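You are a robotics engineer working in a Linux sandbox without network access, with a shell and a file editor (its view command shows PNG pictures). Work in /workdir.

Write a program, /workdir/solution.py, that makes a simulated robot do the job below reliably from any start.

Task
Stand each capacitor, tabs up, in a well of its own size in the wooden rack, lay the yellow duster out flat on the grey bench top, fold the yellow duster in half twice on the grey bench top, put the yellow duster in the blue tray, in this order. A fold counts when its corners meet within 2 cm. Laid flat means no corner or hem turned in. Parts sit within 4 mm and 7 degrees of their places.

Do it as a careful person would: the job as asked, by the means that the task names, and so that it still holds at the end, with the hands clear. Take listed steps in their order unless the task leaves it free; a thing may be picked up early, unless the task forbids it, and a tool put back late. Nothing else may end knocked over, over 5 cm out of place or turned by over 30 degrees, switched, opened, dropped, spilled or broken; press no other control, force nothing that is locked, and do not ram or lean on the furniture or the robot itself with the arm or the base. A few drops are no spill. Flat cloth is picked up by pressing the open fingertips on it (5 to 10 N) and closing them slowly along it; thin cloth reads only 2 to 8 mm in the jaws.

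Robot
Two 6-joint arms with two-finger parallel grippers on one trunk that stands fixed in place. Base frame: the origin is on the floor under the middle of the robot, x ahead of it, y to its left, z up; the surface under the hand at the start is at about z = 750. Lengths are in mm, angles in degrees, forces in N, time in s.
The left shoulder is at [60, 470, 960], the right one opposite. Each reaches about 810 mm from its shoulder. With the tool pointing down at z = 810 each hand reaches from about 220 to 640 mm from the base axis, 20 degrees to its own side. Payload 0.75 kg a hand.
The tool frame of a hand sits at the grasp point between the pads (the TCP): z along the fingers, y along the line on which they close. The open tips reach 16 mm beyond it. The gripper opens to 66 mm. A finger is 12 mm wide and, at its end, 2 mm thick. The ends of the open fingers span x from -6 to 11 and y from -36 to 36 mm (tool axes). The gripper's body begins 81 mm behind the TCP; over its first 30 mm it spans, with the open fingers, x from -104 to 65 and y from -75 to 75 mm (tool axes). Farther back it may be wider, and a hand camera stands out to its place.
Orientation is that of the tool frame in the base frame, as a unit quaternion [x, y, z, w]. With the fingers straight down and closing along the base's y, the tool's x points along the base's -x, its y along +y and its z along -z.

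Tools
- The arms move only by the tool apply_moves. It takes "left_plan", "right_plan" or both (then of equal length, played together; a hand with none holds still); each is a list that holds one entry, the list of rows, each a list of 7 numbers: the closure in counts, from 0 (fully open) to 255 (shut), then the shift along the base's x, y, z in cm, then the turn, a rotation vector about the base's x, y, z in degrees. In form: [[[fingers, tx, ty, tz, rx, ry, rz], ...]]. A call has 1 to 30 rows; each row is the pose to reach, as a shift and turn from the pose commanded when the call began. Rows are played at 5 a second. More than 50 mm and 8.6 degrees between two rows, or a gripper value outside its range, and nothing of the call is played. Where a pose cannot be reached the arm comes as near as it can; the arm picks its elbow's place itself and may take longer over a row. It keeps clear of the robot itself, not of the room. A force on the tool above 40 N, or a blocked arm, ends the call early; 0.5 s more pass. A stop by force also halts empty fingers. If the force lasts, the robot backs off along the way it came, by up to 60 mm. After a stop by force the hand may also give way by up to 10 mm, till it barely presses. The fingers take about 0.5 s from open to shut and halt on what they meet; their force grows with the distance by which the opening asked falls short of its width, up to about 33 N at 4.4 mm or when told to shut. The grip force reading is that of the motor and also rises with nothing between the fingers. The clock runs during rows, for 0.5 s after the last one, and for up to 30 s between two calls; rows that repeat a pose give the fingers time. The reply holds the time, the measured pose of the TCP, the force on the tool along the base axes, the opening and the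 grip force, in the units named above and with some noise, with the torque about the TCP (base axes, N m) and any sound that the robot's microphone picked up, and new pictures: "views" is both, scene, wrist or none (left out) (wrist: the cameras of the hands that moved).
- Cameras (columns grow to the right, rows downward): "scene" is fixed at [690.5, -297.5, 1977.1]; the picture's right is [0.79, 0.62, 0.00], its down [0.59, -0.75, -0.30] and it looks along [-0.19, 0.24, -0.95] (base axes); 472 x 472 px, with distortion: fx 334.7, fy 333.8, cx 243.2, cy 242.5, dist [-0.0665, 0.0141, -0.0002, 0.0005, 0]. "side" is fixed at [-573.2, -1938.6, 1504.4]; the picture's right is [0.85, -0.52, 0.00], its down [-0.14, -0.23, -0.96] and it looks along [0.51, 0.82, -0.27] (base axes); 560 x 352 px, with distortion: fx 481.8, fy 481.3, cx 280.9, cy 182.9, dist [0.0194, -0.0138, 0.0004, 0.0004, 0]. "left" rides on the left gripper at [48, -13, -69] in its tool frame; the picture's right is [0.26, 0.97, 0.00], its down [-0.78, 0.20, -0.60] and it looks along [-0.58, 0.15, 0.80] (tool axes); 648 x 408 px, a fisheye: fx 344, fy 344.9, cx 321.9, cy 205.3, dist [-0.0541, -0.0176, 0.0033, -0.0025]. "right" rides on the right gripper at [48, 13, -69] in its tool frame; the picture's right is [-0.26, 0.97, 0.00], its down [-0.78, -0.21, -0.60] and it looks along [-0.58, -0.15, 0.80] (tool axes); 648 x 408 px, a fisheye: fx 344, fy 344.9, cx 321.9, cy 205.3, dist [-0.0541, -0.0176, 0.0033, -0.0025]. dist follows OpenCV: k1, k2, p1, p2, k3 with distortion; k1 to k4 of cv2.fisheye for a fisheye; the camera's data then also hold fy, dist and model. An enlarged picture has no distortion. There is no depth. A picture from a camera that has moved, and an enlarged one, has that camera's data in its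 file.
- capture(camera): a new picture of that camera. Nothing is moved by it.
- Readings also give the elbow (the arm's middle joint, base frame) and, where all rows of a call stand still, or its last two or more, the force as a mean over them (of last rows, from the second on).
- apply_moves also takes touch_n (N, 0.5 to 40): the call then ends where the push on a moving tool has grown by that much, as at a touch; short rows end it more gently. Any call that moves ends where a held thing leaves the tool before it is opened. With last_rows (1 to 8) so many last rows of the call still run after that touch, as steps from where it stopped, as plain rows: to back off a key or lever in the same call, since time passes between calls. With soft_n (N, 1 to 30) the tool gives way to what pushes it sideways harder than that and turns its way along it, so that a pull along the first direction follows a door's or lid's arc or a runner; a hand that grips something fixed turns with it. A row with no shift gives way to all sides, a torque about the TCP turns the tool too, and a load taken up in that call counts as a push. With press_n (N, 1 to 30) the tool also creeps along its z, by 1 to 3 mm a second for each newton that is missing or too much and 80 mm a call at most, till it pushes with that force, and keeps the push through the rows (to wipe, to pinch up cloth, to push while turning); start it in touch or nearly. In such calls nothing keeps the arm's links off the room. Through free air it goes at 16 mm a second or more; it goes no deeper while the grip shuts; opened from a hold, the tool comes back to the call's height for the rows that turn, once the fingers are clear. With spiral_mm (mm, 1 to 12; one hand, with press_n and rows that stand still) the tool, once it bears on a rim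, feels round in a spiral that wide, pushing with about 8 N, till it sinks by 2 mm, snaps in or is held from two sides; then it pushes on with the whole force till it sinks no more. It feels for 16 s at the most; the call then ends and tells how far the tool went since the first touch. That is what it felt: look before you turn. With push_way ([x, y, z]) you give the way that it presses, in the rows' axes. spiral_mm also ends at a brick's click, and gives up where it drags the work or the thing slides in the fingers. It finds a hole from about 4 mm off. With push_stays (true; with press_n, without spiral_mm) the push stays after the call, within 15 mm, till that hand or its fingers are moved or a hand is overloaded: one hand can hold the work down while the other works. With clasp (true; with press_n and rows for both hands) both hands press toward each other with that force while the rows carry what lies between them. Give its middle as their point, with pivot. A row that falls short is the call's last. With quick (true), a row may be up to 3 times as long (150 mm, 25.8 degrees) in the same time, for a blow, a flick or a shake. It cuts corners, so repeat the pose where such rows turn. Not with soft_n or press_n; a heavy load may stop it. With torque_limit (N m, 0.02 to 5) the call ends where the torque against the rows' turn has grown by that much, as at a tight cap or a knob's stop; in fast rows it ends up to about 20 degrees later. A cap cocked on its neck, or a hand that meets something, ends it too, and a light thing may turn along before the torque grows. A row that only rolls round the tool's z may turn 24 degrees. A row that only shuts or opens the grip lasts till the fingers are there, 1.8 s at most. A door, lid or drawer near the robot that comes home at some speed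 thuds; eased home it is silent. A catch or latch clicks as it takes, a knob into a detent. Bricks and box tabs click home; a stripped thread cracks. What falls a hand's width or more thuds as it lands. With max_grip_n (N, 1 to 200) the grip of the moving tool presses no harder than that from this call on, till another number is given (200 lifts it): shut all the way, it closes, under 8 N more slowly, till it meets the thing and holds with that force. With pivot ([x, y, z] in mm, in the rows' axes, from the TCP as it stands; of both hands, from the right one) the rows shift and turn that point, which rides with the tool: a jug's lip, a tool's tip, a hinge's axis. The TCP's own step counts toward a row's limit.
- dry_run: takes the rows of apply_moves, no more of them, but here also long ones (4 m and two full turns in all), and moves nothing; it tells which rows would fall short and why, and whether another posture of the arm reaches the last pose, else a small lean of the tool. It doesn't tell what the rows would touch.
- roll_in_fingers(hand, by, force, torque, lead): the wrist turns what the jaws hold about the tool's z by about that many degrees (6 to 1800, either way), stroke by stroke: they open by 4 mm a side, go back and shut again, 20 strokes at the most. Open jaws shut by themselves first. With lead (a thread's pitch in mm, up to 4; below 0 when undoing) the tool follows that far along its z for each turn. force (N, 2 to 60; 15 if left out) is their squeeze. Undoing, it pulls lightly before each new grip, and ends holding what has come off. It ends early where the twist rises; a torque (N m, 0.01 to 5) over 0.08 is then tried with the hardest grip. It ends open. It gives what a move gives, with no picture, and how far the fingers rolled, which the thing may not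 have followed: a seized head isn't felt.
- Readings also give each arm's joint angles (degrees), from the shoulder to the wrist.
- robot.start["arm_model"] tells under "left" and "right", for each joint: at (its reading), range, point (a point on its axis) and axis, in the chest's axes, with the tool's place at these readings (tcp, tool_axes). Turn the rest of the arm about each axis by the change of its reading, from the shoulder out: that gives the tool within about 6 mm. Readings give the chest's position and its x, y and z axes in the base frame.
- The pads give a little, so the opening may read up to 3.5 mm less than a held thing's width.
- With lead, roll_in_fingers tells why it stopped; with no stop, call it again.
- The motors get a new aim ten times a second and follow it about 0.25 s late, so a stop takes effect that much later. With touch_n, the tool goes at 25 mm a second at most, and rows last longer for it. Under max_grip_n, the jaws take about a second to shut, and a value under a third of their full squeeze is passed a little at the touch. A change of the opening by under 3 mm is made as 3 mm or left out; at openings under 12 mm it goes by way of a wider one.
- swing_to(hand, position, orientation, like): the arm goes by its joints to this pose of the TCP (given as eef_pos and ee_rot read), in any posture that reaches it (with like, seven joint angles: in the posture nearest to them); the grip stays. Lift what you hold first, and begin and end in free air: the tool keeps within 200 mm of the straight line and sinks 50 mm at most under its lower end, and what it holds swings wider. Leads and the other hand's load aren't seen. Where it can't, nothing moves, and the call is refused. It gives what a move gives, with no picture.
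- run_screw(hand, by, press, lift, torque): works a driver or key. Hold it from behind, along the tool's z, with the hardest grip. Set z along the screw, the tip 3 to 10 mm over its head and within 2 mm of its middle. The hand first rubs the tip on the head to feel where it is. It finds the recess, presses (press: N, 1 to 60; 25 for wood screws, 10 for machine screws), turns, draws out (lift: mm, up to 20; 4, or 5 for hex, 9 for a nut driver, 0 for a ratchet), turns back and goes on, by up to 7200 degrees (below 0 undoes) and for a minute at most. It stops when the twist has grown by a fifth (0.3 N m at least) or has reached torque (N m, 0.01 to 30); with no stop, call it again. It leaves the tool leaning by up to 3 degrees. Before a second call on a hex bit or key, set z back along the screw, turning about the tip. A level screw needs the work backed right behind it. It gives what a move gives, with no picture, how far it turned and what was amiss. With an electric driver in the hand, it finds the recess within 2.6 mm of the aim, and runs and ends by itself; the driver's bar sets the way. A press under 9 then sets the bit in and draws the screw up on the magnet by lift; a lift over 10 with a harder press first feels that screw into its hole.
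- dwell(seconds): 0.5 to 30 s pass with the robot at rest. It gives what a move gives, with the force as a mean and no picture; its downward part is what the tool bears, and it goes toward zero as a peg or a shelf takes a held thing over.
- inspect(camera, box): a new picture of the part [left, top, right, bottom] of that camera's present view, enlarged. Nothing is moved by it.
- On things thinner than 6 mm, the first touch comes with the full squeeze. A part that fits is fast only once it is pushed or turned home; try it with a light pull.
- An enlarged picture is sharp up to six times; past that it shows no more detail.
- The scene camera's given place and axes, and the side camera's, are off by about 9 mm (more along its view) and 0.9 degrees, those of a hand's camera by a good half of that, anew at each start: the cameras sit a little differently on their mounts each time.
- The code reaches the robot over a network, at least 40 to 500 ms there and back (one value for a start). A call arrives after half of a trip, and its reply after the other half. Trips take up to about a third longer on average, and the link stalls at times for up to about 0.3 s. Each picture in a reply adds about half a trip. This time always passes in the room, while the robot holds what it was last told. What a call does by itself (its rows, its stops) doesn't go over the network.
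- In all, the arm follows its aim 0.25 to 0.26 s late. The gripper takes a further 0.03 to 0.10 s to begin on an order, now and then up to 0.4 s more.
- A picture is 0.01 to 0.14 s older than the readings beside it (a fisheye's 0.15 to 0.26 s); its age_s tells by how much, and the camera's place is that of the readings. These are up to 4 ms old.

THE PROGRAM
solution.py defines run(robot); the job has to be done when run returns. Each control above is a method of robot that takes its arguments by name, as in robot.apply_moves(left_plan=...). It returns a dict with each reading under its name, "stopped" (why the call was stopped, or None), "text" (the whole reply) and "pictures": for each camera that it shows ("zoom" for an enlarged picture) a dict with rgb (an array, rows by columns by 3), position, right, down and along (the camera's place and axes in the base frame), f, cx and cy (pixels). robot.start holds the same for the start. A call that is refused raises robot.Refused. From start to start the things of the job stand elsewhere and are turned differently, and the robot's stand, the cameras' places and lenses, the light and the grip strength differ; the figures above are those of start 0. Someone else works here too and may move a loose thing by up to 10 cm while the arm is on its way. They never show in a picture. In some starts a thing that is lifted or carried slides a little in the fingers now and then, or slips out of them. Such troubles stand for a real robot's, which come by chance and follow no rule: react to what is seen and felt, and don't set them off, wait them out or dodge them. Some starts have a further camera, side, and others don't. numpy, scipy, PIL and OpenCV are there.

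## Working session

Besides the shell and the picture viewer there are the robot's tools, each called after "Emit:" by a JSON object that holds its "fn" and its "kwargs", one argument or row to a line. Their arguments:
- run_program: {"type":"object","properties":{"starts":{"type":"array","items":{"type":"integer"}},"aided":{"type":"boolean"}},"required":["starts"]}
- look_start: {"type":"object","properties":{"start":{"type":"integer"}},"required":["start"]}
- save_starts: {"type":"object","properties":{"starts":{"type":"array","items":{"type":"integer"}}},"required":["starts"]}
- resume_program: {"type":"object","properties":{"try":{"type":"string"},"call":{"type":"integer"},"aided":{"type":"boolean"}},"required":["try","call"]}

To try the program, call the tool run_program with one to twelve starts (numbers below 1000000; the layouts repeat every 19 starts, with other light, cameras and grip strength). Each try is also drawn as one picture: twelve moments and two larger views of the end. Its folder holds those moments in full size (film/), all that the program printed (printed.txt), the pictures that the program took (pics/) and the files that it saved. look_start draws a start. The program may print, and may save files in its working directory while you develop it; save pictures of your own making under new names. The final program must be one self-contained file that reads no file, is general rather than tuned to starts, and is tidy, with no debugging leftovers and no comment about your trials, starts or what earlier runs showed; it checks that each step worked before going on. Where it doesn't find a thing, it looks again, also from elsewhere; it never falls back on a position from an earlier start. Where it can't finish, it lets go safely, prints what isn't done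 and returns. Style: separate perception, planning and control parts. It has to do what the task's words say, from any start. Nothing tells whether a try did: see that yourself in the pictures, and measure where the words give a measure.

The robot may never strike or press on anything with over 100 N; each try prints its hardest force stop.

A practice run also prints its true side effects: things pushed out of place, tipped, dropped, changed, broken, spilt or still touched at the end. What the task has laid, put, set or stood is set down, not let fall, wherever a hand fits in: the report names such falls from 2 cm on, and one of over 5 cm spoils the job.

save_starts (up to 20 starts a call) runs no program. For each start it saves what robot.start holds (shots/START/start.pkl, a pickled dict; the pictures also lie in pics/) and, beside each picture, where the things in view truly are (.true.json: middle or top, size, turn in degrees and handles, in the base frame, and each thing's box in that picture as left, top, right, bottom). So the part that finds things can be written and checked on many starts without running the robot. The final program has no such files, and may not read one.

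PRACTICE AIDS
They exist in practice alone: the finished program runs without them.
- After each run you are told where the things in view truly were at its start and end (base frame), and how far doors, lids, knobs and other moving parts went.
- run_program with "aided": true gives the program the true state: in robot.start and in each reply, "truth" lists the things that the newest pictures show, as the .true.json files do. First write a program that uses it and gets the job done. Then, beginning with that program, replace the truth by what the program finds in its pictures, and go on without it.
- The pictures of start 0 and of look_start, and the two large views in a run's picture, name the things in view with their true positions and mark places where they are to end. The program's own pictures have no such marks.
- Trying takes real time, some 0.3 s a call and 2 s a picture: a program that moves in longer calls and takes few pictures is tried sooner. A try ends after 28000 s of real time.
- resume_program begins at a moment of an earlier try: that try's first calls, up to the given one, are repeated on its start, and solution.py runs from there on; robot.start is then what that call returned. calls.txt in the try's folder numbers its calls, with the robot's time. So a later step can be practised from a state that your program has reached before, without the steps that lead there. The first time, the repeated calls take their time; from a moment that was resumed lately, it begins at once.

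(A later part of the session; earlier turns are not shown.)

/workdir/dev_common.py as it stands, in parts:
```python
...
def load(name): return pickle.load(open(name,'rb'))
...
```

```bash
cd /workdir && cat src/d_capacitors.py src/f_calibration.py src/g_planning.py
```

```text
# ======================================================================================================
# Perception: the capacitors
# ======================================================================================================

@dataclass(eq=False)
class Capacitor:
    """`pose` has its origin in the middle of the foot and its z toward the tabs."""
    kind: Kind
    pose: np.ndarray
    well: int = None

    @property
    def foot(self):
        return self.pose[:3, 3]

    @property
    def lid(self):
        return carry(self.pose, self.kind.height * UP)

    @property
    def upright(self):
        return self.pose[2, 2] > 0.95

    def hull(self, grow=0.0):
        rim = circle(self.kind.radius + grow, 16)[0]
        tabs = rim / 2 + (self.kind.height + TAB_HEIGHT + grow) * UP
        return carry(self.pose, np.vstack([rim - grow * UP, rim + (self.kind.height + grow) * UP, tabs]))

    def distances(self, points):
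        local, half = carry(inverse(self.pose), points), (self.kind.height + TAB_HEIGHT) / 2
        return outside(np.c_[np.hypot(local[:, 0], local[:, 1]) - self.kind.radius, np.abs(local[:, 2] - half) - half])


def capacitor_colours(view):
    """How much each pixel looks like a lid, and like each kind's sleeve."""
    rgb = smooth(view.rgb, 0.9)
    green, blue = shares(rgb)
    level, plain = rgb.mean(-1), ramp(blue, 0.56, 0.64)
    lid = ramp(-green, -0.965, -0.93) * ramp(-blue, -1.15, -1.08) * ramp(level, 30, 42) * ramp(-level, -145, -125)
    tabs = cv2.morphologyEx(lid * plain, cv2.MORPH_CLOSE, cv2.getStructuringElement(cv2.MORPH_ELLIPSE, (11, 11)))
    colours = {'lid': np.maximum(lid * plain, tabs * (1 - plain)),
               'blue': ramp(blueness(rgb), 0.06, 0.2),
               'white': ramp(level, 125, 160) * ramp(blue, 0.7, 0.8) * ramp(-green, -0.99, -0.965),
               'black': ramp(-level, -62, -45) * plain}
    colours['silver'] = ramp(level, 55, 75) * ramp(blue, 0.7, 0.8) * (1 - colours['blue']) * (1 - colours['lid'])
    return colours


def standing_scores(view, colours, kind, grid, hidden):
    """How well a capacitor with its foot at each point of the grid fits the picture, and where that can be told."""
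    def mean_over(image, height, inner, outer):
        offsets = np.linalg.norm(Grid(np.eye(4), (2 * outer, 2 * outer), grid.step).local, axis=-1)
        weights = (ramp(offsets - inner, -grid.step / 2, grid.step / 2) if inner else 1.0) * ramp(outer - offsets, -grid.step / 2, grid.step / 2)
        return cv2.filter2D(view.sample(grid.points + height * UP, image), -1, weights / weights.sum())

    lid, sleeve, radius = colours['lid'], colours[kind.name], kind.radius
    score = mean_over(lid, kind.height, 0, kind.lid - 0.5) - mean_over(lid, kind.height, kind.lid + 1, radius + 3)
    body = np.maximum(lid, sleeve) - (colours['white'] if kind.name == 'silver' else 0)
    fits = np.mean([mean_over(body, share * kind.height, 0, radius - 2) for share in (0.15, 0.6)], 0)
    if kind.name != 'black':
        fits = (fits + mean_over(sleeve, kind.height, kind.lid + 0.5, radius - 0.3)) / 2
    return score * (0.3 + 0.7 * np.clip(fits, 0, 1)), mean_over(~hidden, kind.height, 0, radius) > 0.85


def find_standing(views, masks, area, size, kinds=KINDS, step=1.5):
    """Upright capacitors with their feet on the level of `area`, best first, each with its score."""
    grid, found = Grid(area, size, step), []
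    colours = [capacitor_colours(view) for view in views]
    for kind in kinds:
        scores, seen = np.array([standing_scores(view, colour, kind, grid, mask)
                                 for view, colour, mask in zip(views, colours, masks)]).transpose(1, 0, 2, 3)
        score = ((scores * seen).sum(0) / np.maximum(seen.sum(0), min(len(views), 2))).astype(np.float32)
        peaks = np.argwhere((score == cv2.dilate(score, np.ones((9, 9)))) & (score > 0.2))
        found += [(score[row, column], Capacitor(kind, make_pose(grid.points[row, column]))) for row, column in peaks]
    kept = []
    for score, each in sorted(found, key=lambda pair: -pair[0]):
        if all(flat_distance(each.foot, other.foot) > each.kind.radius + other.kind.radius - 2 for _, other in kept):
            kept.append((score, each))
    return kept


def capacitor_edges(capacitor, eye):
    """Points, tangents and outward directions of the lid's edge and of the body's outline, in the capacitor's frame."""
    kind, eye = capacitor.kind, carry(inverse(capacitor.pose), eye)
    points, tangents, outwards = circle(kind.lid, 48)
    lid = (points + kind.height * UP, tangents, outwards)
    spread = np.arccos(min(1.0, kind.radius / np.hypot(*eye[:2])))
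    outwards = heading(bearing(eye) + spread * np.r_[np.linspace(-0.9, 0.9, 20), [-1.0] * 14, [1.0] * 14])
    heights = np.r_[[0.3] * 20, np.tile(np.linspace(3, kind.height - 8, 14), 2)]
    tangents = np.vstack([np.cross(UP, outwards[:20]), np.tile(UP, (28, 1))])
    return lid, (kind.radius * outwards + np.outer(heights, UP), tangents, outwards)


def edge_steps(kind):
    """How the colour steps outward at the lid's edge and at the body's outline."""
    def levels(colours):
        return np.log(colours + 25)

    def contrast(inner, outer):
        return np.linalg.norm(levels(outer) - levels(inner), axis=-1)

    def bluer(inner, outer):
        return (levels(outer) - levels(inner)) @ (-1.0, 0.0, 1.0)

    def brighter(inner, outer):
        return (outer - inner)[..., 2] / 150

    return {'blue': bluer, 'black': contrast}.get(kind.name, brighter), contrast


def fit_capacitor(view, capacitor, pivot, spreads, hidden, start=np.zeros(6)):
    """The capacitor's pose from its edges, or None. `spreads` tells how far it may have shifted and turned at `pivot`."""
    seat, spreads = inverse(pivot) @ capacitor.pose, np.asarray(spreads, float)
    scale = view.focal[0] / np.linalg.norm(capacitor.lid - view.position)
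    change = np.r_[start / spreads, 0.0]
    for reach in (2.0, 1.2, 0.8):
        pose = pivot @ small_pose(change[:6] * spreads) @ seat
        models = capacitor_edges(Capacitor(capacitor.kind, pose), view.position)
        edges = [snap_to_edges(view, carry(pose, points), tangents @ pose[:3, :3].T, outwards @ pose[:3, :3].T, reach, step, least)
                 for (points, tangents, outwards), step, least in zip(models, edge_steps(capacitor.kind), (0.08, 0.15))]
        edges[1].found &= values_at(hidden, edges[1].pixels, 1) < 0.1
        if edges[0].found.sum() < 14:
            return None

        def misses(x):
            pose = pivot @ small_pose(x[:6] * spreads) @ seat
            lid, body = carry(pose, models[0][0] + 0.2 * x[6] * models[0][2]), carry(pose, models[1][0])
            return np.r_[np.r_[edges[0].misses(view, lid), edges[1].misses(view, body)] / (0.3 + 0.1 * scale), 3 * (x - np.r_[start / spreads, 0])]

        count = edges[0].found.sum() + edges[1].found.sum()
        fit = least_squares(lambda x: np.r_[softened(misses(x)[:count], 1.2 * reach), misses(x)[count:]], change)
        change = fit.x
    if np.sum(np.abs(misses(change)[:edges[0].found.sum()]) < 2.0) < 14:
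        return None
    return pivot @ small_pose(change[:6] * spreads) @ seat


def find_held(view, kind, tool, held, hidden):
    """A held capacitor's pose in the tool frame, or None. It may have slid or swung in the fingers since it was `held`."""
    pivot = tool @ make_pose(PAD)
    seat = inverse(pivot) @ tool @ held
    changes = np.array([(x, 0, z, 0, swing, 0) for x in np.arange(-9, 9.1, 1.5) for z in np.arange(-4, 18.1, 2)
                        for swing in np.arange(-24, 25, 3)])
    poses = np.array([pivot @ small_pose(change) @ seat for change in changes])
    rgb, scores = smooth(view.rgb, 1.0), -0.0012 * np.linalg.norm(changes * (1, 0, 1, 0, 0.5, 0), axis=1)
    for (points, _, outwards), step in zip(capacitor_edges(Capacitor(kind, tool @ held), view.position), edge_steps(kind)):
        inner, outer = (np.einsum('nij,pj->npi', poses[:, :3, :3], points + side * outwards) + poses[:, None, :3, 3]
                        for side in (-1.2, 1.2))
        scores += np.mean(np.clip(step(view.sample(inner, rgb), view.sample(outer, rgb)), 0, 0.35) * view.shows(outer), 1)
    change = changes[scores.argmax()]
    slid = np.abs(change / (1.5, 1, 2, 1, 3, 1)).max() > 1.1
    pose = fit_capacitor(view, Capacitor(kind, tool @ held), pivot, (2, 0.5, 2, 0.7, 4, 0.01) if slid else (1, 0.5, 1, 0.7, 1.5, 0.01),
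                         hidden, change if slid else np.zeros(6))
    return None if pose is None else inverse(tool) @ pose

# ======================================================================================================
# Calibration: where the hands and the cameras truly are
# ======================================================================================================

class ArmModel:
    """An arm's true geometry: its readings corrected for joint offsets, sag, base tilt and the camera's seat."""
    OFFSETS, SAG, BASE, SEAT, FLANGE = slice(0, 6), slice(6, 12), slice(12, 18), slice(18, 24), slice(24, 27)
    SPREADS = np.array([1.5, 1.5, 1.5, 3, 3, 3] + [1e-4, 0.03, 0.05, 0.1, 0.1, 1e-4]
                       + [1, 1, 1, 0.5, 0.5, 1e-4] + [5, 5, 6, 0.5, 0.5, 0.5] + [1, 1, 0.7])

    def __init__(self, side, start):
        self.chain = Chain(start['arm_model'][side], np.array(start['chest position']))
        self.mount = inverse(self.chain.tool) @ View(start['pictures'][side]).pose
        self.errors = np.zeros(len(self.SPREADS))

    def _base(self):
        foot = make_pose(self.chain.points[0])
        return foot @ small_pose(self.errors[self.BASE]) @ inverse(foot)

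    def _slack(self, torques):
        return np.radians(self.errors[self.OFFSETS] + self.errors[self.SAG] * torques)

    def tool(self, joints, torques=None):
        torques = self.chain.weight_torques(joints) if torques is None else torques
        return self._base() @ self.chain.pose(joints + self._slack(torques)) @ make_pose(self.errors[self.FLANGE])

    @property
    def seat(self):
        """The camera's pose in the tool frame."""
        return make_pose(self.errors[self.SEAT][:3]) @ self.mount @ small_pose(np.r_[0, 0, 0, self.errors[self.SEAT][3:]])

    def joints_for(self, pose, seed=None):
        """The joint readings at which the tool truly has this pose, or None."""
        pose = inverse(self._base()) @ pose @ make_pose(-self.errors[self.FLANGE])
        joints = self.chain.direct(pose) if seed is None else self.chain.backward(pose, seed + self._slack(0.0))
        return None if joints is None else joints - self._slack(self.chain.weight_torques(joints))

    def joints_behind(self, view, seed):
        """The joint readings that go with a picture of this hand's camera."""
        joints = self.chain.backward(view.pose @ inverse(self.mount), seed)
        return seed if joints is None else joints


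@dataclass
class RackShot:
    """The rack as seen from one camera; `model` and `joints` are None for the scene camera."""
    model: object
    joints: object
    in_camera: np.ndarray
    weight: np.ndarray

    @staticmethod
    def of(model, joints, in_camera, information):
        floor = np.diag(np.array([0.2, 0.2, 0.2, 0.05, 0.05, 0.05]) ** 2)
        spread = 0.3 * np.linalg.inv(information) + floor
        return RackShot(model, joints, in_camera, np.linalg.cholesky(np.linalg.inv(spread)).T)


def calibrate(models, shots, fingers, scene_pose, rack):
    """Sets the arms' errors so that all shots agree; gives the scene camera's pose, the rack's, and the shots that fit.

    `fingers` holds, for each model, a view of its camera and the pixels of the fingertips in it.
    """
    count = len(ArmModel.SPREADS)
    spreads = np.r_[np.tile(ArmModel.SPREADS, len(models)), [7, 7, 10, 0.8, 0.8, 0.8], [50, 50, 0.1]]
    torques = [None if shot.model is None else shot.model.chain.weight_torques(shot.joints) for shot in shots]

    def unpack(scaled):
        values = scaled * spreads
        for i, model in enumerate(models):
            model.errors = values[i * count:(i + 1) * count]
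        return scene_pose @ small_pose(values[-9:-3]), rack @ level_pose(values[-3], values[-2], 0, values[-1])

    def misfits(scaled):
        scene, place = unpack(scaled)
        parts = []
        for shot, torque, counts in zip(shots, torques, trusted):
            camera = scene if shot.model is None else shot.model.tool(shot.joints, torque) @ shot.model.seat
            parts.append(counts * shot.weight @ pose_change(inverse(camera @ shot.in_camera) @ place))
        for model, (view, pixels) in zip(models, fingers):
            if pixels is not None:
                parts.append((view.placed(model.seat).project(FINGER_CORNER * [[1, -1, 1], [1, 1, 1]]) - pixels).ravel())
        return np.concatenate(parts + [scaled])

    scaled, trusted = np.zeros(len(spreads)), np.ones(len(shots), bool)
    while True:
        scaled = least_squares(misfits, scaled, max_nfev=5).x
        sizes = np.sqrt(np.mean(misfits(scaled)[:6 * len(shots)].reshape(-1, 6) ** 2, 1))
        if sizes.max() < 2.5:
            return (*unpack(scaled), trusted)
        trusted[sizes.argmax()] = False


# ======================================================================================================
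# Planning: what is in the way, and poses that keep clear of it
# ======================================================================================================

STAND_FRONT, STAND_TOP_Z = 215.0, 875.0      # the robot's own stand


def box_surface(low, high, spacing):
    axes = [np.linspace(a, b, int((b - a) / spacing) + 2) for a, b in zip(low, high)]
    points = np.stack(np.meshgrid(*axes), -1).reshape(-1, 3)
    return points[np.any(np.isclose(points, low) | np.isclose(points, high), 1)]


def finger_points(opening):
    """Points on the two fingers, in the tool frame."""
    depth, across, face, side = (part.ravel() for part in np.meshgrid(
        [16, 8, 0, -10, -20, -32, -45, -60], np.linspace(-1, 1, 5), [0, 1], [-1, 1]))
    width, thickness = np.interp(depth, (-45, 16), (23, 7)), np.interp(depth, (-45, 16), (18, 3))
    return np.stack([2 + across * width, side * (opening / 2 + face * thickness), depth], 1)


HAND_BODY = np.vstack([box_surface(low, high, 18) for low, high in (
    ((-26, -76, -110), (26, 76, -64)), ((28, -34, -100), (68, 34, -55)),
    ((-116, -25, -140), (-60, 25, -84)), ((-42, -42, -225), (42, 42, -110)))])


def hand_points(opening):
    return np.vstack([finger_points(opening), HAND_BODY])


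def distance_to_block(points, top, size):
    """From a block that stands on the bench; `top` is the pose of the middle of its upper face."""
    local = carry(inverse(top), points)
    return outside(np.c_[np.abs(local[:, :2]) - size[:2] / 2, local[:, 2]])


@dataclass
class Room:
    """What is known of the things on the bench."""
    bench: np.ndarray
    card: np.ndarray
    tray: np.ndarray
    rack: np.ndarray
    capacitors: list = field(default_factory=list)

    @property
    def wall(self):
        return self.bench[1, 3] + BENCH_SIZE[1] / 2 + WALL_GAP

    def well_floor(self, well):
        return carry(self.rack, WELLS[well][1]) - WELL_DEPTH * UP

    def free_wells(self, kind):
        taken = [each.well for each in self.capacitors]
        return [well for well, (size, _) in enumerate(WELLS) if size == kind and well not in taken]

    def loose_capacitors(self):
        return [each for each in self.capacitors if each.well is None]

    def place_rack(self, pose):
        self.rack = pose
        for each in self.capacitors:
            if each.well is not None:
                each.pose = make_pose(self.well_floor(each.well))

    def furniture_gaps(self, points):
        """Each point's distance from the wall, the robot's stand and the instruction card."""
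        gaps = np.minimum(self.wall - points[:, 1], outside(np.c_[points[:, 0] - STAND_FRONT, points[:, 2] - STAND_TOP_Z]))
        if self.card is not None:
            local = carry(inverse(self.card), points)
            front = local @ unit((-CARD_SIZE[2], 0, CARD_RIDGE))
            gaps = np.minimum(gaps, outside(np.c_[front, np.abs(local[:, 1]) - CARD_SIZE[1] / 2]))
        return gaps

    def thing_gaps(self, points, spared=()):
        """Each point's distance from the rack, the tray and the capacitors, but for those `spared`."""
        gaps = [distance_to_block(points, getattr(self, name), size)
                for name, size in (('rack', RACK_SIZE), ('tray', TRAY_SIZE))
                if getattr(self, name) is not None and not any(name is other for other in spared)]
        gaps += [each.distances(points) for each in self.capacitors if not any(each is other for other in spared)]
        return np.min(gaps + [np.full(len(points), np.inf)], 0)

    def clearance(self, pose, opening=FULL_OPENING, spared=()):
        """How near a hand comes to anything; the furniture's place is less sure, so it counts as nearer."""
        points = carry(pose, hand_points(opening))
        return min(self.furniture_gaps(points).min() - 8, self.thing_gaps(points, spared).min(),
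                   carry(pose, HAND_BODY)[:, 2].min() - BENCH_Z)


def ease_of(model, pose):
    """How many degrees the arm is from a limit, from full stretch or from a straight wrist at this pose."""
    joints = model.joints_for(pose)
    if joints is None:
        return -1.0
    return float(np.degrees(min(model.chain.margin(joints), joints[2] - np.radians(12), joints[4] - np.radians(6))))


def viewing_pose(model, target, axes, distance, ahead=14.0):
    """The pose from which the hand's camera sees `target` so many degrees ahead of the fingers' direction."""
    way = np.array([-np.sin(np.radians(ahead)), 0.0, np.cos(np.radians(ahead))])
    return make_pose(target - axes @ (model.seat[:3, 3] * (1, 0, 1) + distance * way), axes)


# Yaw, lean, roll, the camera's distance, and how far ahead of the fingers the rack appears.
SURVEY_VIEWS = {
    'left': ((-25, -3, 0, 420, 42), (0, -5, 0, 420, 42), (30, -3, 0, 420, 42), (65, 10, 0, 390, 38), (35, 25, 10, 290, 14),
             (30, 5, -22, 270, 14), (0, 3, 0, 270, 14), (-30, 5, 18, 270, 14), (-15, 28, 0, 290, 14), (5, 12, 0, 290, 30)),
    'right': ((65, 25, 0, 470, 30), (85, 10, 0, 480, 42), (45, 22, 22, 480, 36), (70, 32, -20, 560, 34),
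              (100, 22, 15, 600, 44), (60, 18, 25, 640, 48), (80, 38, 0, 600, 28), (78, 12, -12, 700, 52))}
SURVEY_FLOOR_Z = 895.0


def survey_poses(room, side, model):
    """Varied poses from which a hand's camera sees the rack."""
    poses = []
    for yaw, lean, roll, distance, ahead in SURVEY_VIEWS[side]:
        for more in itertools.product((0, 40, 80, 120), (0, 10, 20), (0, 20)):
            pose = viewing_pose(model, room.rack[:3, 3], tool_axes(yaw + more[2], lean + more[1], roll), distance + more[0], ahead)
            pose = lifted(pose, max(0.0, SURVEY_FLOOR_Z - pose[2, 3]))
            if ease_of(model, pose) > 8 and room.clearance(pose) > 30:
                poses.append(pose)
                break
    return poses


def resting_pose(side):
    return make_pose((260, 500, 1040) if side == 'left' else (280, -440, 1020), tool_axes())


def arm_solids(model, joints):
    """Point sets whose hulls hold the arm."""
    _, _, (_, shoulder, elbow, _, wrist, _) = model.chain.forward(joints)
    ball = 42 * unit(box_surface((-1, -1, -1), (1, 1, 1), 1.5))
    tool = model.tool(joints)
    return [np.vstack([shoulder + ball, elbow + ball]), np.vstack([elbow + ball, wrist + ball]),
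            carry(tool, HAND_BODY), carry(tool, finger_points(FULL_OPENING))]


def hidden_by_fingers(view, tool, opening):
    """Mask of what the hand's own fingers, and the lens's rim, hide in its camera's picture."""
    pixels = np.stack(np.meshgrid(*map(np.arange, view.size)), -1)
    hidden = np.linalg.norm(pixels - view.centre, axis=-1) > (318 if view.model == 'fisheye' else np.inf)
    for side in (-1, 1):
        outline_of_finger = [(x, side * (opening / 2 + y), z) for z, xs, ys in ((17.5, (-5, 9), (-0.5, 4)), (-50, (-23, 27), (4, 34)))
                             for x in xs for y in ys]
        hidden |= view.covered_by(carry(tool, outline_of_finger))
    return hidden


GRIP_DEPTH = 14.0                            # of the pads, below a capacitor's lid
GRIP_ROOM, RELEASE_ROOM = 14.0, 8.0          # by how much the fingers open wider than a capacitor


def upright_hold(kind, lean):
    """The pose in the tool frame of an upright capacitor that is taken with this lean."""
    axes = tool_axes(0, lean)
    return inverse(make_pose((kind.height - GRIP_DEPTH) * UP - axes @ PAD, axes))


def hand_for(held, foot, yaw):
    """The hand's pose that stands a held capacitor on `foot`."""
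    return level_pose(*foot, np.radians(yaw)) @ inverse(held)


def best_yaw(room, model, capacitor, held, foot, room_to_open):
    """The merit and the yaw of the best way to come down on `foot` with this hold; the yaw is None if there is no way."""
    best, opening = (-np.inf, None), 2 * capacitor.kind.radius + room_to_open
    natural = np.degrees(bearing(foot - model.chain.shoulder)) / 2
    for yaw in sorted(np.arange(-120.0, 121.0, 10.0), key=lambda yaw: abs(yaw - natural)):
        pose, detour = hand_for(held, foot, yaw), 0.06 * abs(yaw - natural)
        if 9.0 - detour <= best[0]:
            break
        gap = min(room.clearance(lifted(pose, height), opening, (capacitor,)) for height in (0, 20, 45))
        if gap > 1.5:
            ease = min(ease_of(model, lifted(pose, height)) for height in (-5, 110))
            merit = min(gap, 9.0) - detour - 0.3 * max(0.0, 20 - ease)
            if ease > 4 and merit > best[0]:
                best = (merit, yaw)
    return best


def plan_transfer(room, model, capacitor, well):
    """Merit, lean and yaw for taking a capacitor such that it can be stood in this well; None if there is no way."""
    plans = []
    for lean in (0.0, 10.0, 20.0, 28.0, 36.0):
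        held = upright_hold(capacitor.kind, lean)
        first, yaw = best_yaw(room, model, capacitor, held, capacitor.foot, GRIP_ROOM)
        second, _ = best_yaw(room, model, capacitor, held, room.well_floor(well), RELEASE_ROOM)
        if np.isfinite(first + second):
            plans.append((first + second - 0.1 * lean, lean, yaw))
            if plans[-1][0] > 14:
                break
    return max(plans, default=None)


def next_transfer(room, model):
    """The capacitor to take next, its well, and the lean and yaw of the grip; those near the rack go first."""
    best = None
    for capacitor in sorted(room.loose_capacitors(), key=lambda each: flat_distance(each.foot, room.rack[:3, 3])):
        for well in room.free_wells(capacitor.kind):
            plan = plan_transfer(room, model, capacitor, well) if capacitor.upright else None
            if plan is not None:
                if best is None or plan[0] > best[0]:
                    best = (plan[0], capacitor, well, *plan[1:])
                break
        if best is not None and best[0] > 11:
            break
    return None if best is None else best[1:]


def scouting_poses(room, model, centre):
    """Poses from which the left hand's camera sees the bench round `centre` from all sides."""
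    poses = []
    for x, y, yaw in ((-20, -150, 10), (-90, -20, 0), (-20, 110, -5), (70, 100, -10), (80, -90, 10)):
        for back, lean in ((0, 0), (40, 5), (80, 10), (120, 20), (170, 30)):
            place = np.array([max(centre[0] + x - back, 270), min(centre[1] + y, room.wall - 130), 985.0])
            pose = make_pose(place, tool_axes(yaw, lean))
            if ease_of(model, pose) > 8 and room.clearance(pose) > 25:
                poses.append(pose)
                break
    return poses


def least_gap(room, start, end, points, spared):
    """How near these points of the tool frame come to anything on the straight way between two poses."""
    count = int(np.linalg.norm(end[:3, 3] - start[:3, 3]) / 15) + 5
    swept = np.vstack([carry(blend(start, end, share), points) for share in np.linspace(0, 1, count)])
    return min(room.thing_gaps(swept, spared).min(), room.furniture_gaps(swept).min() + 6)


def route_over(room, start, end, points, spared=(), floor=0.0):
    """Poses that lead up from `start`, across as low as is safe but not under `floor`, and down to `end`."""
    for height in max(min(start[2, 3], end[2, 3]), floor) + np.arange(0.0, 200.0, 12.0):
        first, second = (lifted(pose, max(0.0, height - pose[2, 3])) for pose in (start, end))
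        if least_gap(room, first, second, points, spared) > 14:
            break
    return [first, second, end]
```

```bash
cd /workdir && cat src/h_control.py src/j_survey.py src/k_racking.py
```

```text
# ======================================================================================================
# Control
# ======================================================================================================

ROW_TIME, MOST_ROWS = 0.2, 30
ROW_SHIFT, ROW_TURN = 48.0, np.radians(8.3)


class Friction:
    """Learns how far from its aim each joint comes to rest: it sags under its load and drags against its motion."""

    def __init__(self):
        # For each joint, in degrees: offset, sag per N m, drag, drag per N m.
        self.terms = np.array([[0, 0, 0.12, 0], [0, 0.11, 0.2, 0.075], [0, 0.05, 0.15, 0.06]] + [[0, 0, 0.25, 0]] * 3)
        self.spread = np.tile(np.diag(np.array([0.15, 0.04, 0.1, 0.02]) ** 2), (6, 1, 1))

    @staticmethod
    def _factors(torques, ways):
        return np.stack([np.ones(6), torques, -ways, -ways * np.abs(torques)], 1)

    def lag(self, torques, ways):
        return np.radians(np.sum(self._factors(torques, ways) * self.terms, 1))

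    def learn(self, torques, ways, lag, travel):
        """Takes in the lag of those joints that came to rest after moving."""
        misses = np.degrees(lag - self.lag(torques, ways))
        for i, factors in enumerate(self._factors(torques, ways)):
            if abs(ways[i]) > 0.9 and abs(misses[i]) < 1.5:
                self.spread[i] += np.diag([1.0, 0, 0.3, 0]) * (0.02 + 0.002 * min(np.degrees(travel), 30)) ** 2
                gain = self.spread[i] @ factors / (factors @ self.spread[i] @ factors + 0.06 ** 2)
                self.terms[i] += gain * misses[i]
                self.spread[i] -= np.outer(gain, factors @ self.spread[i])

    def expect_new_load(self):
        self.spread[:, 0, 0] += np.array([0, 0.3, 0.2, 0.1, 0.2, 0]) ** 2


class Arm:
    """What is known of one arm: its readings, the pose that it was last told, and its grip."""

    def __init__(self, side, start):
        self.side = side
        self.model, self.friction = ArmModel(side, start), Friction()
        self.frame = View(start['pictures'][side])
        self.bench_colour = bench_colour(self.frame)
        self.command = None
        self.closure = 0.0
        self.read(start)

    def read(self, reply):
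        joints = np.radians(np.array(reply[self.side + '_joint angles'])[Chain.JOINTS])
        pose, jacobian, _ = self.model.chain.forward(joints)
        miss, shifts = reply[self.side + '_eef_pos'] - pose[:3, 3], jacobian[:3]
        self.joints = joints + shifts.T @ np.linalg.solve(shifts @ shifts.T + 150 ** 2 * np.eye(3), miss)
        self.opening = reply[self.side + '_gripper_width']
        self.grip_force = reply[self.side + '_gripper_force']

    @property
    def pose(self):
        return self.model.tool(self.joints)

    @property
    def position(self):
        return self.pose[:3, 3]

    def joints_along(self, poses):
        track, joints = [], self.joints
        for pose in poses:
            joints = self.model.joints_for(pose, joints)
            if joints is None or self.model.chain.margin(joints) < np.radians(1):
                raise Trouble(f'the {self.side} arm does not reach {np.round(pose[:3, 3])}')
            track.append(joints)
        return np.array(track)

    def aims_along(self, track):
        """Joint aims that make up for sag and drag, and the way in which each joint moves last."""
        aims, ways, former = [], np.zeros(6), self.joints
        for joints in track:
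            step = joints - former
            ways = np.where(np.abs(step) > np.radians(0.015), np.sign(step), ways)
            former = np.where(np.abs(step) > np.radians(0.015), joints, former)
            aims.append(joints - self.friction.lag(self.model.chain.weight_torques(joints), ways))
        return aims, ways

    def resting_aim(self, joints):
        """The aim under which the joints stay where they are without creeping."""
        return joints - self.friction.lag(self.model.chain.weight_torques(joints), np.zeros(6))

    def row(self, command, closure):
        swing = turn_vector(command[:3, :3] @ self.command[:3, :3].T)
        return [float(value) for value in np.r_[closure, (command[:3, 3] - self.command[:3, 3]) / 10, np.degrees(swing)]]


def closure_for(opening):
    return float(np.clip(255 * (1 - opening / FULL_OPENING), 0, 255))


def separation(first, second):
    """Distance and angle between two poses."""
    return np.linalg.norm(first[:3, 3] - second[:3, 3]), np.linalg.norm(turn_vector(first[:3, :3] @ second[:3, :3].T))


def timed_rows(routes, speed, spin):
    """The poses, row by row, along routes of equally many poses, played together with a gentle start and end."""
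    legs = np.array([[separation(a, b) for a, b in zip(route, route[1:])] for route in routes]).max(0)
    ends = np.r_[0, np.cumsum(np.maximum(legs[:, 0] / speed, np.degrees(legs[:, 1]) / spin) + 1e-6)]
    count = int(np.ceil(ends[-1] / ROW_TIME + (0.9 if ends[-1] > 0.05 else 0)))
    paces = np.minimum(1.0, np.minimum(np.arange(1, count + 1), np.arange(count, 0, -1)) / 2)
    marks = np.interp(np.cumsum(paces) / paces.sum() * ends[-1], ends, np.arange(len(ends)))
    spots = [(min(int(mark), len(legs) - 1), mark - min(int(mark), len(legs) - 1)) for mark in marks]
    return [[blend(route[leg], route[leg + 1], share) for leg, share in spots] for route in routes]


def within_row_limits(starts, commands):
    """The rows of commands for several arms, with more put in wherever a step would be too long."""
    rows, former = [], starts
    for row in zip(*commands):
        steps = np.array([separation(a, b) for a, b in zip(former, row)]) / (ROW_SHIFT, ROW_TURN)
        parts = int(steps.max()) + 1
        rows += [[blend(a, b, (i + 1) / parts) for a, b in zip(former, row)] for i in range(parts)]
        former = row
    return rows


class Rig:
    """The robot's two arms and its cameras. Poses are true ones, as far as the arms' models know."""

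    def __init__(self, robot):
        self.robot = robot
        self.left, self.right = self.arms = tuple(Arm(side, robot.start) for side in ('left', 'right'))
        scene = View(robot.start['pictures']['scene'])
        self.scene_pose, self.scene_given, self.scene_colour = scene.pose, scene.pose, bench_colour(scene)
        self.scene_frame = scene

    def _call(self, control, **arguments):
        reply = getattr(self.robot, control)(**arguments)
        if 'left_joint angles' in reply:
            for arm in self.arms:
                arm.read(reply)
        return reply

    def _swing(self, arm, joints):
        command = arm.model.chain.pose(arm.resting_aim(joints))
        reply = self._call('swing_to', hand=arm.side, position=command[:3, 3].tolist(),
                           orientation=Rotation.from_matrix(command[:3, :3]).as_quat().tolist(),
                           like=np.insert(np.degrees(joints), 2, 0.0).tolist())
        arm.command = None if reply['stopped'] else command

    def know_command(self, arm):
        """Rows count from the pose last told, which a stop or a press changes; a swing on the spot sets it anew."""
        for _ in range(3):
            if arm.command is None:
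                self._swing(arm, arm.joints)
        if arm.command is None:
            raise Trouble(f'the {arm.side} arm is held up')

    def _play(self, arms, rows, closures=None, **options):
        """Plays rows of commands; gives the last reply."""
        calls = -(-len(rows) // MOST_ROWS)
        for part in np.array_split(np.arange(len(rows)), calls):
            plans = {arm.side + '_plan': [[arm.row(rows[k][i], arm.closure if closures is None else closures[k][i])
                                           for k in part]] for i, arm in enumerate(arms)}
            reply = self._call('apply_moves', **plans, **options)
            for i, arm in enumerate(arms):
                arm.command = None if reply['stopped'] else rows[part[-1]][i]
            if reply['stopped']:
                break
        return reply

    def move(self, routes, speed=160.0, spin=36.0, free=True):
        """Takes each arm through its list of poses; with `free` nothing is to hold the hands back."""
        arms = list(routes)
        for arm in arms:
            self.know_command(arm)
        timed = timed_rows([[arm.pose] + list(routes[arm]) for arm in arms], speed, spin)
        tracks = [arm.joints_along(poses) for arm, poses in zip(arms, timed)]
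        plans = [arm.aims_along(track) for arm, track in zip(arms, tracks)]
        commands = [[arm.model.chain.pose(aim) for aim in aims + [aims[-1], arm.resting_aim(track[-1])]]
                    for arm, track, (aims, _) in zip(arms, tracks, plans)]
        before = [arm.joints for arm in arms]
        reply = self._play(arms, within_row_limits([arm.command for arm in arms], commands))
        if reply['stopped']:
            raise Trouble(reply['stopped'])
        for arm, track, (aims, ways), was in zip(arms, tracks, plans, before):
            if free:
                moved = np.abs(arm.joints - was) > np.radians(0.08)
                arm.friction.learn(arm.model.chain.weight_torques(arm.joints), ways * moved,
                                   arm.joints - aims[-1], np.abs(track[-1] - was).max())

    def go(self, arm, *poses, **manner):
        self.move({arm: poses}, **manner)

    def settle(self, arm, pose, tolerance=0.5, tries=4):
        """Corrects the hand's pose till it is within `tolerance` mm."""
        for _ in range(tries):
            distance, angle = separation(arm.pose, pose)
            if distance + 60 * angle < tolerance:
                return
            self.go(arm, pose, speed=60)

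    def grip(self, openings, rows=1, **options):
        """Sets the openings of the hands, which stand still, over so many rows."""
        arms = list(openings)
        for arm in arms:
            self.know_command(arm)
        closures = np.linspace([arm.closure for arm in arms], [closure_for(openings[arm]) for arm in arms], rows + 1)[1:]
        for arm, closure in zip(arms, closures[-1]):
            arm.closure = closure
        self._play(arms, [[arm.command for arm in arms]] * rows, closures, **options)

    def look(self, arm, points=None):
        """A picture from a hand's camera, enlarged round `points` if they are given."""
        if points is None:
            view = View(self._call('capture', camera=arm.side)['pictures'][arm.side])
            arm.bench_colour = bench_colour(view, arm.bench_colour)
            arm.joints = arm.model.joints_behind(view, arm.joints)
            pose = arm.pose @ arm.model.seat
        else:
            box = arm.frame.placed(arm.pose @ arm.model.seat).box_round(points)
            view = View(self._call('inspect', camera=arm.side, box=box)['pictures']['zoom'])
            arm.bench_colour = bench_colour(view, arm.bench_colour)
            pose = arm.pose @ arm.model.seat @ inverse(arm.model.chain.pose(arm.joints) @ arm.model.mount) @ view.pose
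        view.rgb *= GREY / arm.bench_colour
        return view.placed(pose)

    def overview(self, points=None):
        """A picture from the scene camera, enlarged round `points` if they are given."""
        if points is None:
            view = View(self._call('capture', camera='scene')['pictures']['scene'])
        else:
            box = self.scene_frame.placed(self.scene_pose).box_round(points)
            view = View(self._call('inspect', camera='scene', box=box)['pictures']['zoom'])
        self.scene_colour = bench_colour(view, self.scene_colour)
        view.rgb *= GREY / self.scene_colour
        return view.placed(self.scene_pose @ inverse(self.scene_given) @ view.pose)


# ======================================================================================================
# The job: looking round
# ======================================================================================================

def hidden_by_arms(rig, view):
    return np.any([view.covered_by(solid) for arm in rig.arms for solid in arm_solids(arm.model, arm.joints)], 0)


def rack_points(rack, margin=15.0):
    return carry(rack, box_corners(RACK_SIZE + 2 * margin))


def rack_from_above(rig):
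    """The scene camera's enlarged view of the rack, and the rack's rough pose in it."""
    view = rig.overview()
    _, rough = search_rack(view, level_pose(520, 200, RACK_TOP_Z, -np.pi / 2), 320, 88, hidden_by_arms(rig, view))
    view = rig.overview(rack_points(rough, 25))
    return view, search_rack(view, rough, 12, 4, hidden_by_arms(rig, view))[1]


def photograph_rack(rig, room, arm, other):
    """Takes one hand round the rack; gives its shots of the rack, and each whole picture with the joints behind it."""
    shots, pictures = [], []
    for pose in survey_poses(room, arm.side, arm.model):
        rig.move({arm: [pose]} if pictures else {arm: [pose], other: [resting_pose(other.side)]})
        view = rig.look(arm)
        pictures.append((view, arm.joints))
        _, rough = search_rack(view, room.rack, 70, 8)
        if np.linalg.norm(view.position - rough[:3, 3]) > 350:
            view = rig.look(arm, rack_points(rough))
        sighting = fit_rack(view, rough, level=False)
        if sighting is not None and sighting.support > 80:
            in_camera = inverse(arm.pose @ arm.model.seat) @ sighting.pose
            shots.append(RackShot.of(arm.model, arm.joints, in_camera, sighting.information))
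    return shots, pictures


def survey(rig):
    """Finds the fixed things and calibrates the arms on the rack; gives the room and the left hand's views of it."""
    scene = rig.overview()
    bench = find_bench(scene)
    room = Room(bench, find_card(scene, bench), None, None)
    for _ in range(3):
        view, room.rack = rack_from_above(rig)
        room.tray = find_tray(scene, level_pose(500, 0, BENCH_Z + TRAY_SIZE[2], 0), 400, 88)
        taken = [photograph_rack(rig, room, arm, other) for arm, other in (rig.arms, rig.arms[::-1])]
        rig.go(rig.right, resting_pose('right'))
        view, rack = rack_from_above(rig)
        sighting = fit_rack(view, rack, level=False, hidden=hidden_by_arms(rig, view))
        fingers = []
        for arm, (_, pictures) in zip(rig.arms, taken):
            views = [each.placed(arm.model.mount) for each, _ in pictures]
            fingers.append((views[0], find_fingertips(views)))
        if sighting is None or flat_distance(rack[:3, 3], room.rack[:3, 3]) > 6 or min(len(shots) for shots, _ in taken) < 4:
            continue
        shots = [RackShot.of(None, None, inverse(rig.scene_pose) @ sighting.pose, sighting.information)]
        scene_pose, rack, trusted = calibrate([arm.model for arm in rig.arms], shots + taken[0][0] + taken[1][0],
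                                              fingers, rig.scene_given, rack)
        if trusted[0] and trusted.mean() > 0.7:
            rig.scene_pose, room.rack = scene_pose, rack
            scene = rig.overview()
            room.bench = find_bench(scene)
            room.card = find_card(scene, room.bench)
            room.tray = find_tray(scene, level_pose(500, 0, BENCH_Z + TRAY_SIZE[2], 0), 400, 88)
            model = rig.left.model
            return room, [each.placed(model.tool(joints) @ model.seat) for each, joints in taken[0][1]]
    raise Trouble('the cameras do not agree on the rack')


# ======================================================================================================
# The job: the capacitors
# ======================================================================================================

TRAVEL_Z = 875.0                             # an empty hand at this height passes over everything that stands


def travel(rig, room, arm, pose):
    """Takes an empty hand to a pose, over the things on the bench."""
    rig.go(arm, *route_over(room, arm.pose, pose, hand_points(FULL_OPENING), floor=TRAVEL_Z))


def hand_view(rig, arm):
    """A picture from a hand's camera and the mask of what its fingers hide."""
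    view = rig.look(arm)
    return view, hidden_by_fingers(view, arm.pose, arm.opening)


def track_rack(room, view, hidden, span, turns):
    """Corrects the rack's pose from a picture; tells whether that showed it well enough."""
    for each in room.capacitors:
        hidden = hidden | view.covered_by(each.hull(1.5))
    for guess in (room.rack, search_rack(view, room.rack, span, turns, hidden)[1]):
        sighting = fit_rack(view, guess, level=True, hidden=hidden)
        if sighting is not None and sighting.sure:
            room.place_rack(sighting.pose)
            return True
    return False


def list_capacitors(room, views, masks):
    """Replaces what is known of the capacitors by what these views show."""
    middle = level_pose(room.bench[0, 3] - 100, room.wall - 330, BENCH_Z, 0)
    found = find_standing(views, masks, middle, (500, 660))
    seated = find_standing(views, masks, lifted(room.rack, -WELL_DEPTH), RACK_SIZE + 30)
    room.capacitors = []
    for well, (kind, _) in enumerate(WELLS):
        if any(each.kind == kind and flat_distance(each.foot, room.well_floor(well)) < 5 for _, each in seated):
            room.capacitors.append(Capacitor(kind, make_pose(room.well_floor(well)), well))
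    for _, each in found:
        on_bench = each.foot[0] > room.bench[0, 3] - BENCH_SIZE[0] / 2 and each.foot[1] < room.wall - WALL_GAP
        if on_bench and not within(carry(inverse(room.rack), each.foot), RACK_SIZE, 5):
            if sum(other.kind == each.kind for other in room.capacitors) < 2:
                room.capacitors.append(each)


def scout(rig, room, centre):
    """Looks for the rack and all capacitors anew, from round `centre`."""
    arm, pictures = rig.left, []
    arm.closure = 0.0
    for pose in scouting_poses(room, arm.model, centre):
        travel(rig, room, arm, pose)
        pictures.append(hand_view(rig, arm))
    any(track_rack(room, view, hidden, 130, 32) for view, hidden in pictures[::-1])
    list_capacitors(room, *zip(*pictures))


def sight_standing(rig, arm, capacitor):
    """Looks at a capacitor from just above it; gives its foot, or None if it isn't there."""
    view, hidden = hand_view(rig, arm)
    found = find_standing([view], [hidden], make_pose(capacitor.foot), (110, 110), (capacitor.kind,), step=1.0)
    for score, each in found:
        if score > 0.3 and flat_distance(each.foot, capacitor.foot) < 20:
            pose = fit_capacitor(view, each, each.pose, (3, 3, 0.5, 0.01, 0.01, 0.01), hidden)
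            return None if pose is None else pose[:3, 3]
    return None


def holds(arm, kind):
    return -4.5 < arm.opening - 2 * kind.radius < 2.5 and arm.grip_force > 8


def take_capacitor(rig, room, capacitor, lean, yaw):
    """Grips an upright capacitor; gives its pose in the tool frame."""
    arm, kind = rig.left, capacitor.kind
    hold = upright_hold(kind, lean)
    arm.closure = closure_for(2 * kind.radius + GRIP_ROOM)
    travel(rig, room, arm, lifted(hand_for(hold, capacitor.foot, yaw), 48))
    foot = sight_standing(rig, arm, capacitor)
    if foot is None or flat_distance(foot, capacitor.foot) > 7:
        raise Trouble(f'the {kind.name} capacitor is not where it was')
    capacitor.pose = make_pose(foot)
    grip = hand_for(hold, foot, yaw)
    rig.go(arm, lifted(grip, 30), grip, speed=80)
    rig.settle(arm, grip, tolerance=2.0, tries=2)
    rig.grip({arm: 0.0}, rows=4)
    if not holds(arm, kind):
        raise Trouble(f'the fingers missed the {kind.name} capacitor')
    arm.friction.expect_new_load()
    return shifted(hold, (inverse(arm.pose) @ make_pose(foot) - hold)[:3, 3] * (1, 0, 1))


def look_at_hold(rig, room, capacitor, held, span, turns):
    """Sees how the capacitor lies in the fingers and where the rack is; gives the hold, and whether the rack showed."""
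    arm = rig.left
    view, hidden = hand_view(rig, arm)
    if not holds(arm, capacitor.kind):
        raise Trouble(f'the {capacitor.kind.name} capacitor has slipped out')
    seen = find_held(view, capacitor.kind, arm.pose, held, hidden)
    held = held if seen is None else seen
    capacitor.pose = arm.pose @ held
    return held, track_rack(room, view, hidden, span, turns)


def carry_capacitor(rig, room, capacitor, held, pose):
    arm = rig.left
    points = np.vstack([hand_points(arm.opening), Capacitor(capacitor.kind, held).hull()])
    rig.go(arm, *route_over(room, arm.pose, pose, points, (capacitor,)), speed=120)


def find_rack_again(rig, room, capacitor, held, well):
    """Looks for the rack from above and behind the well, with the capacitor in hand; gives the hold."""
    arm = rig.left
    for back, height in ((70, 50), (110, 120), (160, 190)):
        place = room.well_floor(well) + (-back, 0, WELL_DEPTH + height)
        place[:2] = (place[:2] + (room.rack[:2, 3] - (back, 0))) / 2
        carry_capacitor(rig, room, capacitor, held, hand_for(held, place, 0.0))
        held, seen = look_at_hold(rig, room, capacitor, held, 130, 32)
        if seen:
            return held
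    raise Trouble('the rack is not to be seen')


def let_go(rig, capacitor, rise):
    arm = rig.left
    rig.grip({arm: 2 * capacitor.kind.radius + RELEASE_ROOM}, rows=2)
    arm.friction.expect_new_load()
    rig.go(arm, lifted(arm.pose, rise), speed=100, free=False)


def stand_in_well(rig, room, capacitor, held, well):
    """Lowers a held capacitor into a well; if it meets the rim, it is lifted and aimed anew."""
    arm = rig.left
    for attempt in range(9):
        _, yaw = best_yaw(room, arm.model, capacitor, held, room.well_floor(well), RELEASE_ROOM)
        if yaw is None:
            raise Trouble(f'there is no way into the {capacitor.kind.name} well')
        aside = (attempt > 1) * 1.5 * heading(2.4 * attempt)

        def over_rim(height):
            return hand_for(held, room.well_floor(well) + aside + (WELL_DEPTH + height) * UP, yaw)

        carry_capacitor(rig, room, capacitor, held, over_rim(18))
        aimed = over_rim(0)
        held, seen = look_at_hold(rig, room, capacitor, held, 30, 8)
        if separation(aimed, over_rim(0))[0] > 8:
            continue
        if not seen and attempt % 3 == 0:
            held = find_rack_again(rig, room, capacitor, held, well)
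            continue
        rig.go(arm, over_rim(4), speed=50)
        rig.settle(arm, over_rim(4), tolerance=1.3, tries=3)
        rig.go(arm, over_rim(-7), speed=20, free=False)
        if (arm.pose @ held)[2, 3] < RACK_TOP_Z - 3.5:
            rig.go(arm, over_rim(-WELL_DEPTH - 1.5), speed=30, free=False)
            if (arm.pose @ held)[2, 3] < RACK_TOP_Z - WELL_DEPTH + 5:
                capacitor.well, capacitor.pose = well, make_pose(room.well_floor(well))
                let_go(rig, capacitor, 50)
                return
        rig.go(arm, over_rim(18), speed=50, free=False)
    raise Trouble(f'the {capacitor.kind.name} capacitor does not go into its well')
```

```bash
cd /workdir && cat dev_common.py off.py build.py dev_c1.py mont.py
```

```text
import pickle, time, os
np.set_printoptions(precision=2,suppress=True,linewidth=200,sign=' ')
class Spy:
    """Wraps the robot: keeps the newest truth and a log of calls."""
    def __init__(s,robot): s.r=robot; s.start=robot.start; s.Refused=robot.Refused; s.truth={}; s.before=0; s.log=[]; s.last=robot.start; s.t=0; s.note(robot.start)
    def note(s,r):
        for t in r.get('truth') or []:
            if 'capacitor' in t['name'] and 'rack' not in t['name']: continue
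            s.truth[t['name']]=t
        if r.get('truth'): s.all=r['truth']
        s.t=r.get('t',s.t)
    def __getattr__(s,name):
        f=getattr(s.r,name)
        def g(**kw):
            t=time.time(); r=f(**kw); s.note(r); s.last=r
            s.log.append((name,{k:v for k,v in kw.items()},{k:v for k,v in r.items() if k not in('pictures',)},time.time()-t))
            return r
        return g
def save_state(rig,name,**extra):
    r=rig.robot; rig.robot=None
    pickle.dump((rig.__dict__,extra),open(name,'wb')) ; rig.robot=r
def P(p,yaw=0,lean=0,roll=0): return make_pose(p,tool_axes(yaw,lean,roll))
def save_view(v,name): cv2.imwrite(name,np.clip(v.rgb,0,255).astype(np.uint8)[...,::-1])
class _U(pickle.Unpickler):
    def find_class(s,m,n): return globals()[n] if n in globals() and not m.startswith(('numpy','builtins','copyreg','scipy')) else super().find_class(m,n)
class _P(pickle.Pickler):
    def reducer_override(s,o):
        if isinstance(o,type) and globals().get(o.__name__) is o and o.__module__==__name__: return (eval,('__import__("builtins").KLASS["%s"]'%o.__name__,))
        return NotImplemented
import builtins; builtins.KLASS=globals()
def dump(o,name): _P(open(name,'wb')).dump(o)
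def load(name): return pickle.load(open(name,'rb'))
def save_state(rig,name,**extra):
    spy=rig.robot; d=dict(rig.__dict__); d.pop('robot')
    n=getattr(spy,'before',0)+len(spy.log); dump((d,extra,n),name+'.pkl'); print('STATE',name,'call',n,'t',spy.t,'real',round(sum(l[3] for l in spy.log)))
def load_state(robot,name):
    d,extra,n=load(name); rig=Rig.__new__(Rig); rig.__dict__.update(d)
    if robot is not None: rig.robot=Spy(robot); rig.robot.before=n
    return rig,extra
from lib import *
exec(open('/workdir/dev_common.py').read())
from an6 import truth
from mont import mont
def bgr(v): return np.clip(getattr(v,'rgb',v),0,255).astype(np.uint8)[...,::-1].copy()
def dots(im,v,pts,c=(0,0,255),s=1):
    for p in v.project(pts).reshape(-1,2): cv2.circle(im,(int(round((p[0]+.5)*s*8-4)),int(round((p[1]+.5)*s*8-4))),6,c,-1,cv2.LINE_AA,3)
import glob,sys
s=''.join(open(f).read() for f in sorted(glob.glob('/workdir/src/*.py')))
open('/workdir/lib.py','w').write(s)
if len(sys.argv)>1:
    if sys.argv[1]=='lib': sys.exit()
    s+='\n'+open('/workdir/dev_common.py').read()+'\n'+open(sys.argv[1]).read()
open('/workdir/solution.py','w').write(s.rstrip()+'\n')
def run(robot):
    rig,E=load_state(robot,'/workdir/runs/008_start0/surveyed.pkl'); spy=rig.robot; room=E['room']
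    off=np.array([5,7,0])
    R=rig.left
    c=np.array([569,37,763])+off
    g=c+(-18,3,0)
    rig.go(R,P((420,200,950),-40,15),P((490,70,880),-40,25)); rig.look(R)
    rig.go(R,P(at_height(g,800),-40,25)); rig.look(R)
    rig.grip({R:40})
    rig.go(R,P(at_height(g,766),-40,25),speed=60,free=False); rig.look(R)
    rig.grip({R:0},rows=6); print(R.opening,R.grip_force); rig.look(R)
    rig.go(R,P((480,40,900),-40,25)); print(R.opening,R.grip_force); rig.look(R); spy.capture(camera='side')
    rig.go(R,P((430,30,1230),-50,70)); print(R.opening,R.grip_force); rig.look(R); spy.inspect(camera='side',box=[200,80,460,340]); rig.overview()
    print(spy.truth['yellow duster'],R.position)
    save_state(rig,'hanging',room=room)
    print([(l[0][:3],l[2].get('t'),round(l[3],1)) for l in spy.log[-25:]])
import sys,cv2,numpy as np,os
def mont(files,out,cols=3,h=480,labels=True):
    ims=[]
    for f in files:
        im=cv2.imread(f) if isinstance(f,str) else f
        s=h/im.shape[0]
        im=cv2.resize(im,None,fx=s,fy=s,interpolation=cv2.INTER_AREA if s<1 else cv2.INTER_CUBIC)
        if labels and isinstance(f,str): cv2.putText(im,os.path.basename(f)[:-4],(3,14),0,0.5,(0,0,255),1)
        ims.append(im)
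    rows=[np.hstack(ims[i:i+cols]) for i in range(0,len(ims),cols)]
    W=max(r.shape[1] for r in rows)
    cv2.imwrite(out,np.vstack([np.pad(r,((0,0),(0,W-r.shape[1]),(0,0))) for r in rows]))
if __name__=='__main__':
    mont(sys.argv[4:],sys.argv[1],int(sys.argv[2]),int(sys.argv[3]))
```

```bash
cd /workdir && ls runs/009_start0 runs/009_start0/pics | head -80; cat runs/009_start0/printed.txt; cat shots/0/pics/*scene.true.json | python3 -c "
import json,sys
for t in json.load(sys.stdin): 
    if 'duster' in str(t): print(t)
" 2>&1 | head -20; python3 mont.py v/a.png 2 480 start0/pics/000_scene.png start0/pics/000_right.png start0/pics/000_side.png start0/pics/000_left.png
```

```text
runs/009_start0:
calls.txt
film
film.png
hanging.pkl
pics
printed.txt
solution.py

runs/009_start0/pics:
068_scene.json
068_scene.png
071_left.json
071_left.png
073_left.json
073_left.png
077_left.json
077_left.png
080_left.json
080_left.png
083_left.json
083_left.png
084_side.json
084_side.png
087_left.json
087_left.png
088_zoom.json
088_zoom.png
089_scene.json
089_scene.png
5.9 0.5
1.3 30.9
1.3 31.0
{'name': 'yellow duster', 'centre': [423.0, 30.0, 986.0], 'corners': [[339.0, 39.0, 806.0], [404.0, -35.0, 845.0], [507.0, 45.0, 920.0], [438.0, 90.0, 835.0]], 'top_z': 1234.0, 'own_corners': [[386.0, -4.0, 964.0], [438.0, 17.0, 1232.0], [472.0, 33.0, 862.0], [378.0, 79.0, 764.0]], 'lies_open': 0.14} [  432.36    30.44  1230.  ]
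STATE hanging call 71 t 112.9 real 55
[('app', 91.5, 3.4), ('cap', None, 1.7), ('app', 94.7, 1.9), ('cap', None, 1.3), ('app', 96.9, 1.0), ('app', 99.2, 3.4), ('cap', None, 2.0), ('app', 103.1, 8.7), ('cap', None, 2.3), ('swi', 105.1, 2.5), ('app', 107.7, 6.2), ('cap', None, 1.9), ('cap', None, 2.1), ('app', 112.9, 10.5), ('cap', None, 2.3), ('ins', None, 1.9), ('cap', None, 2.0)]
```

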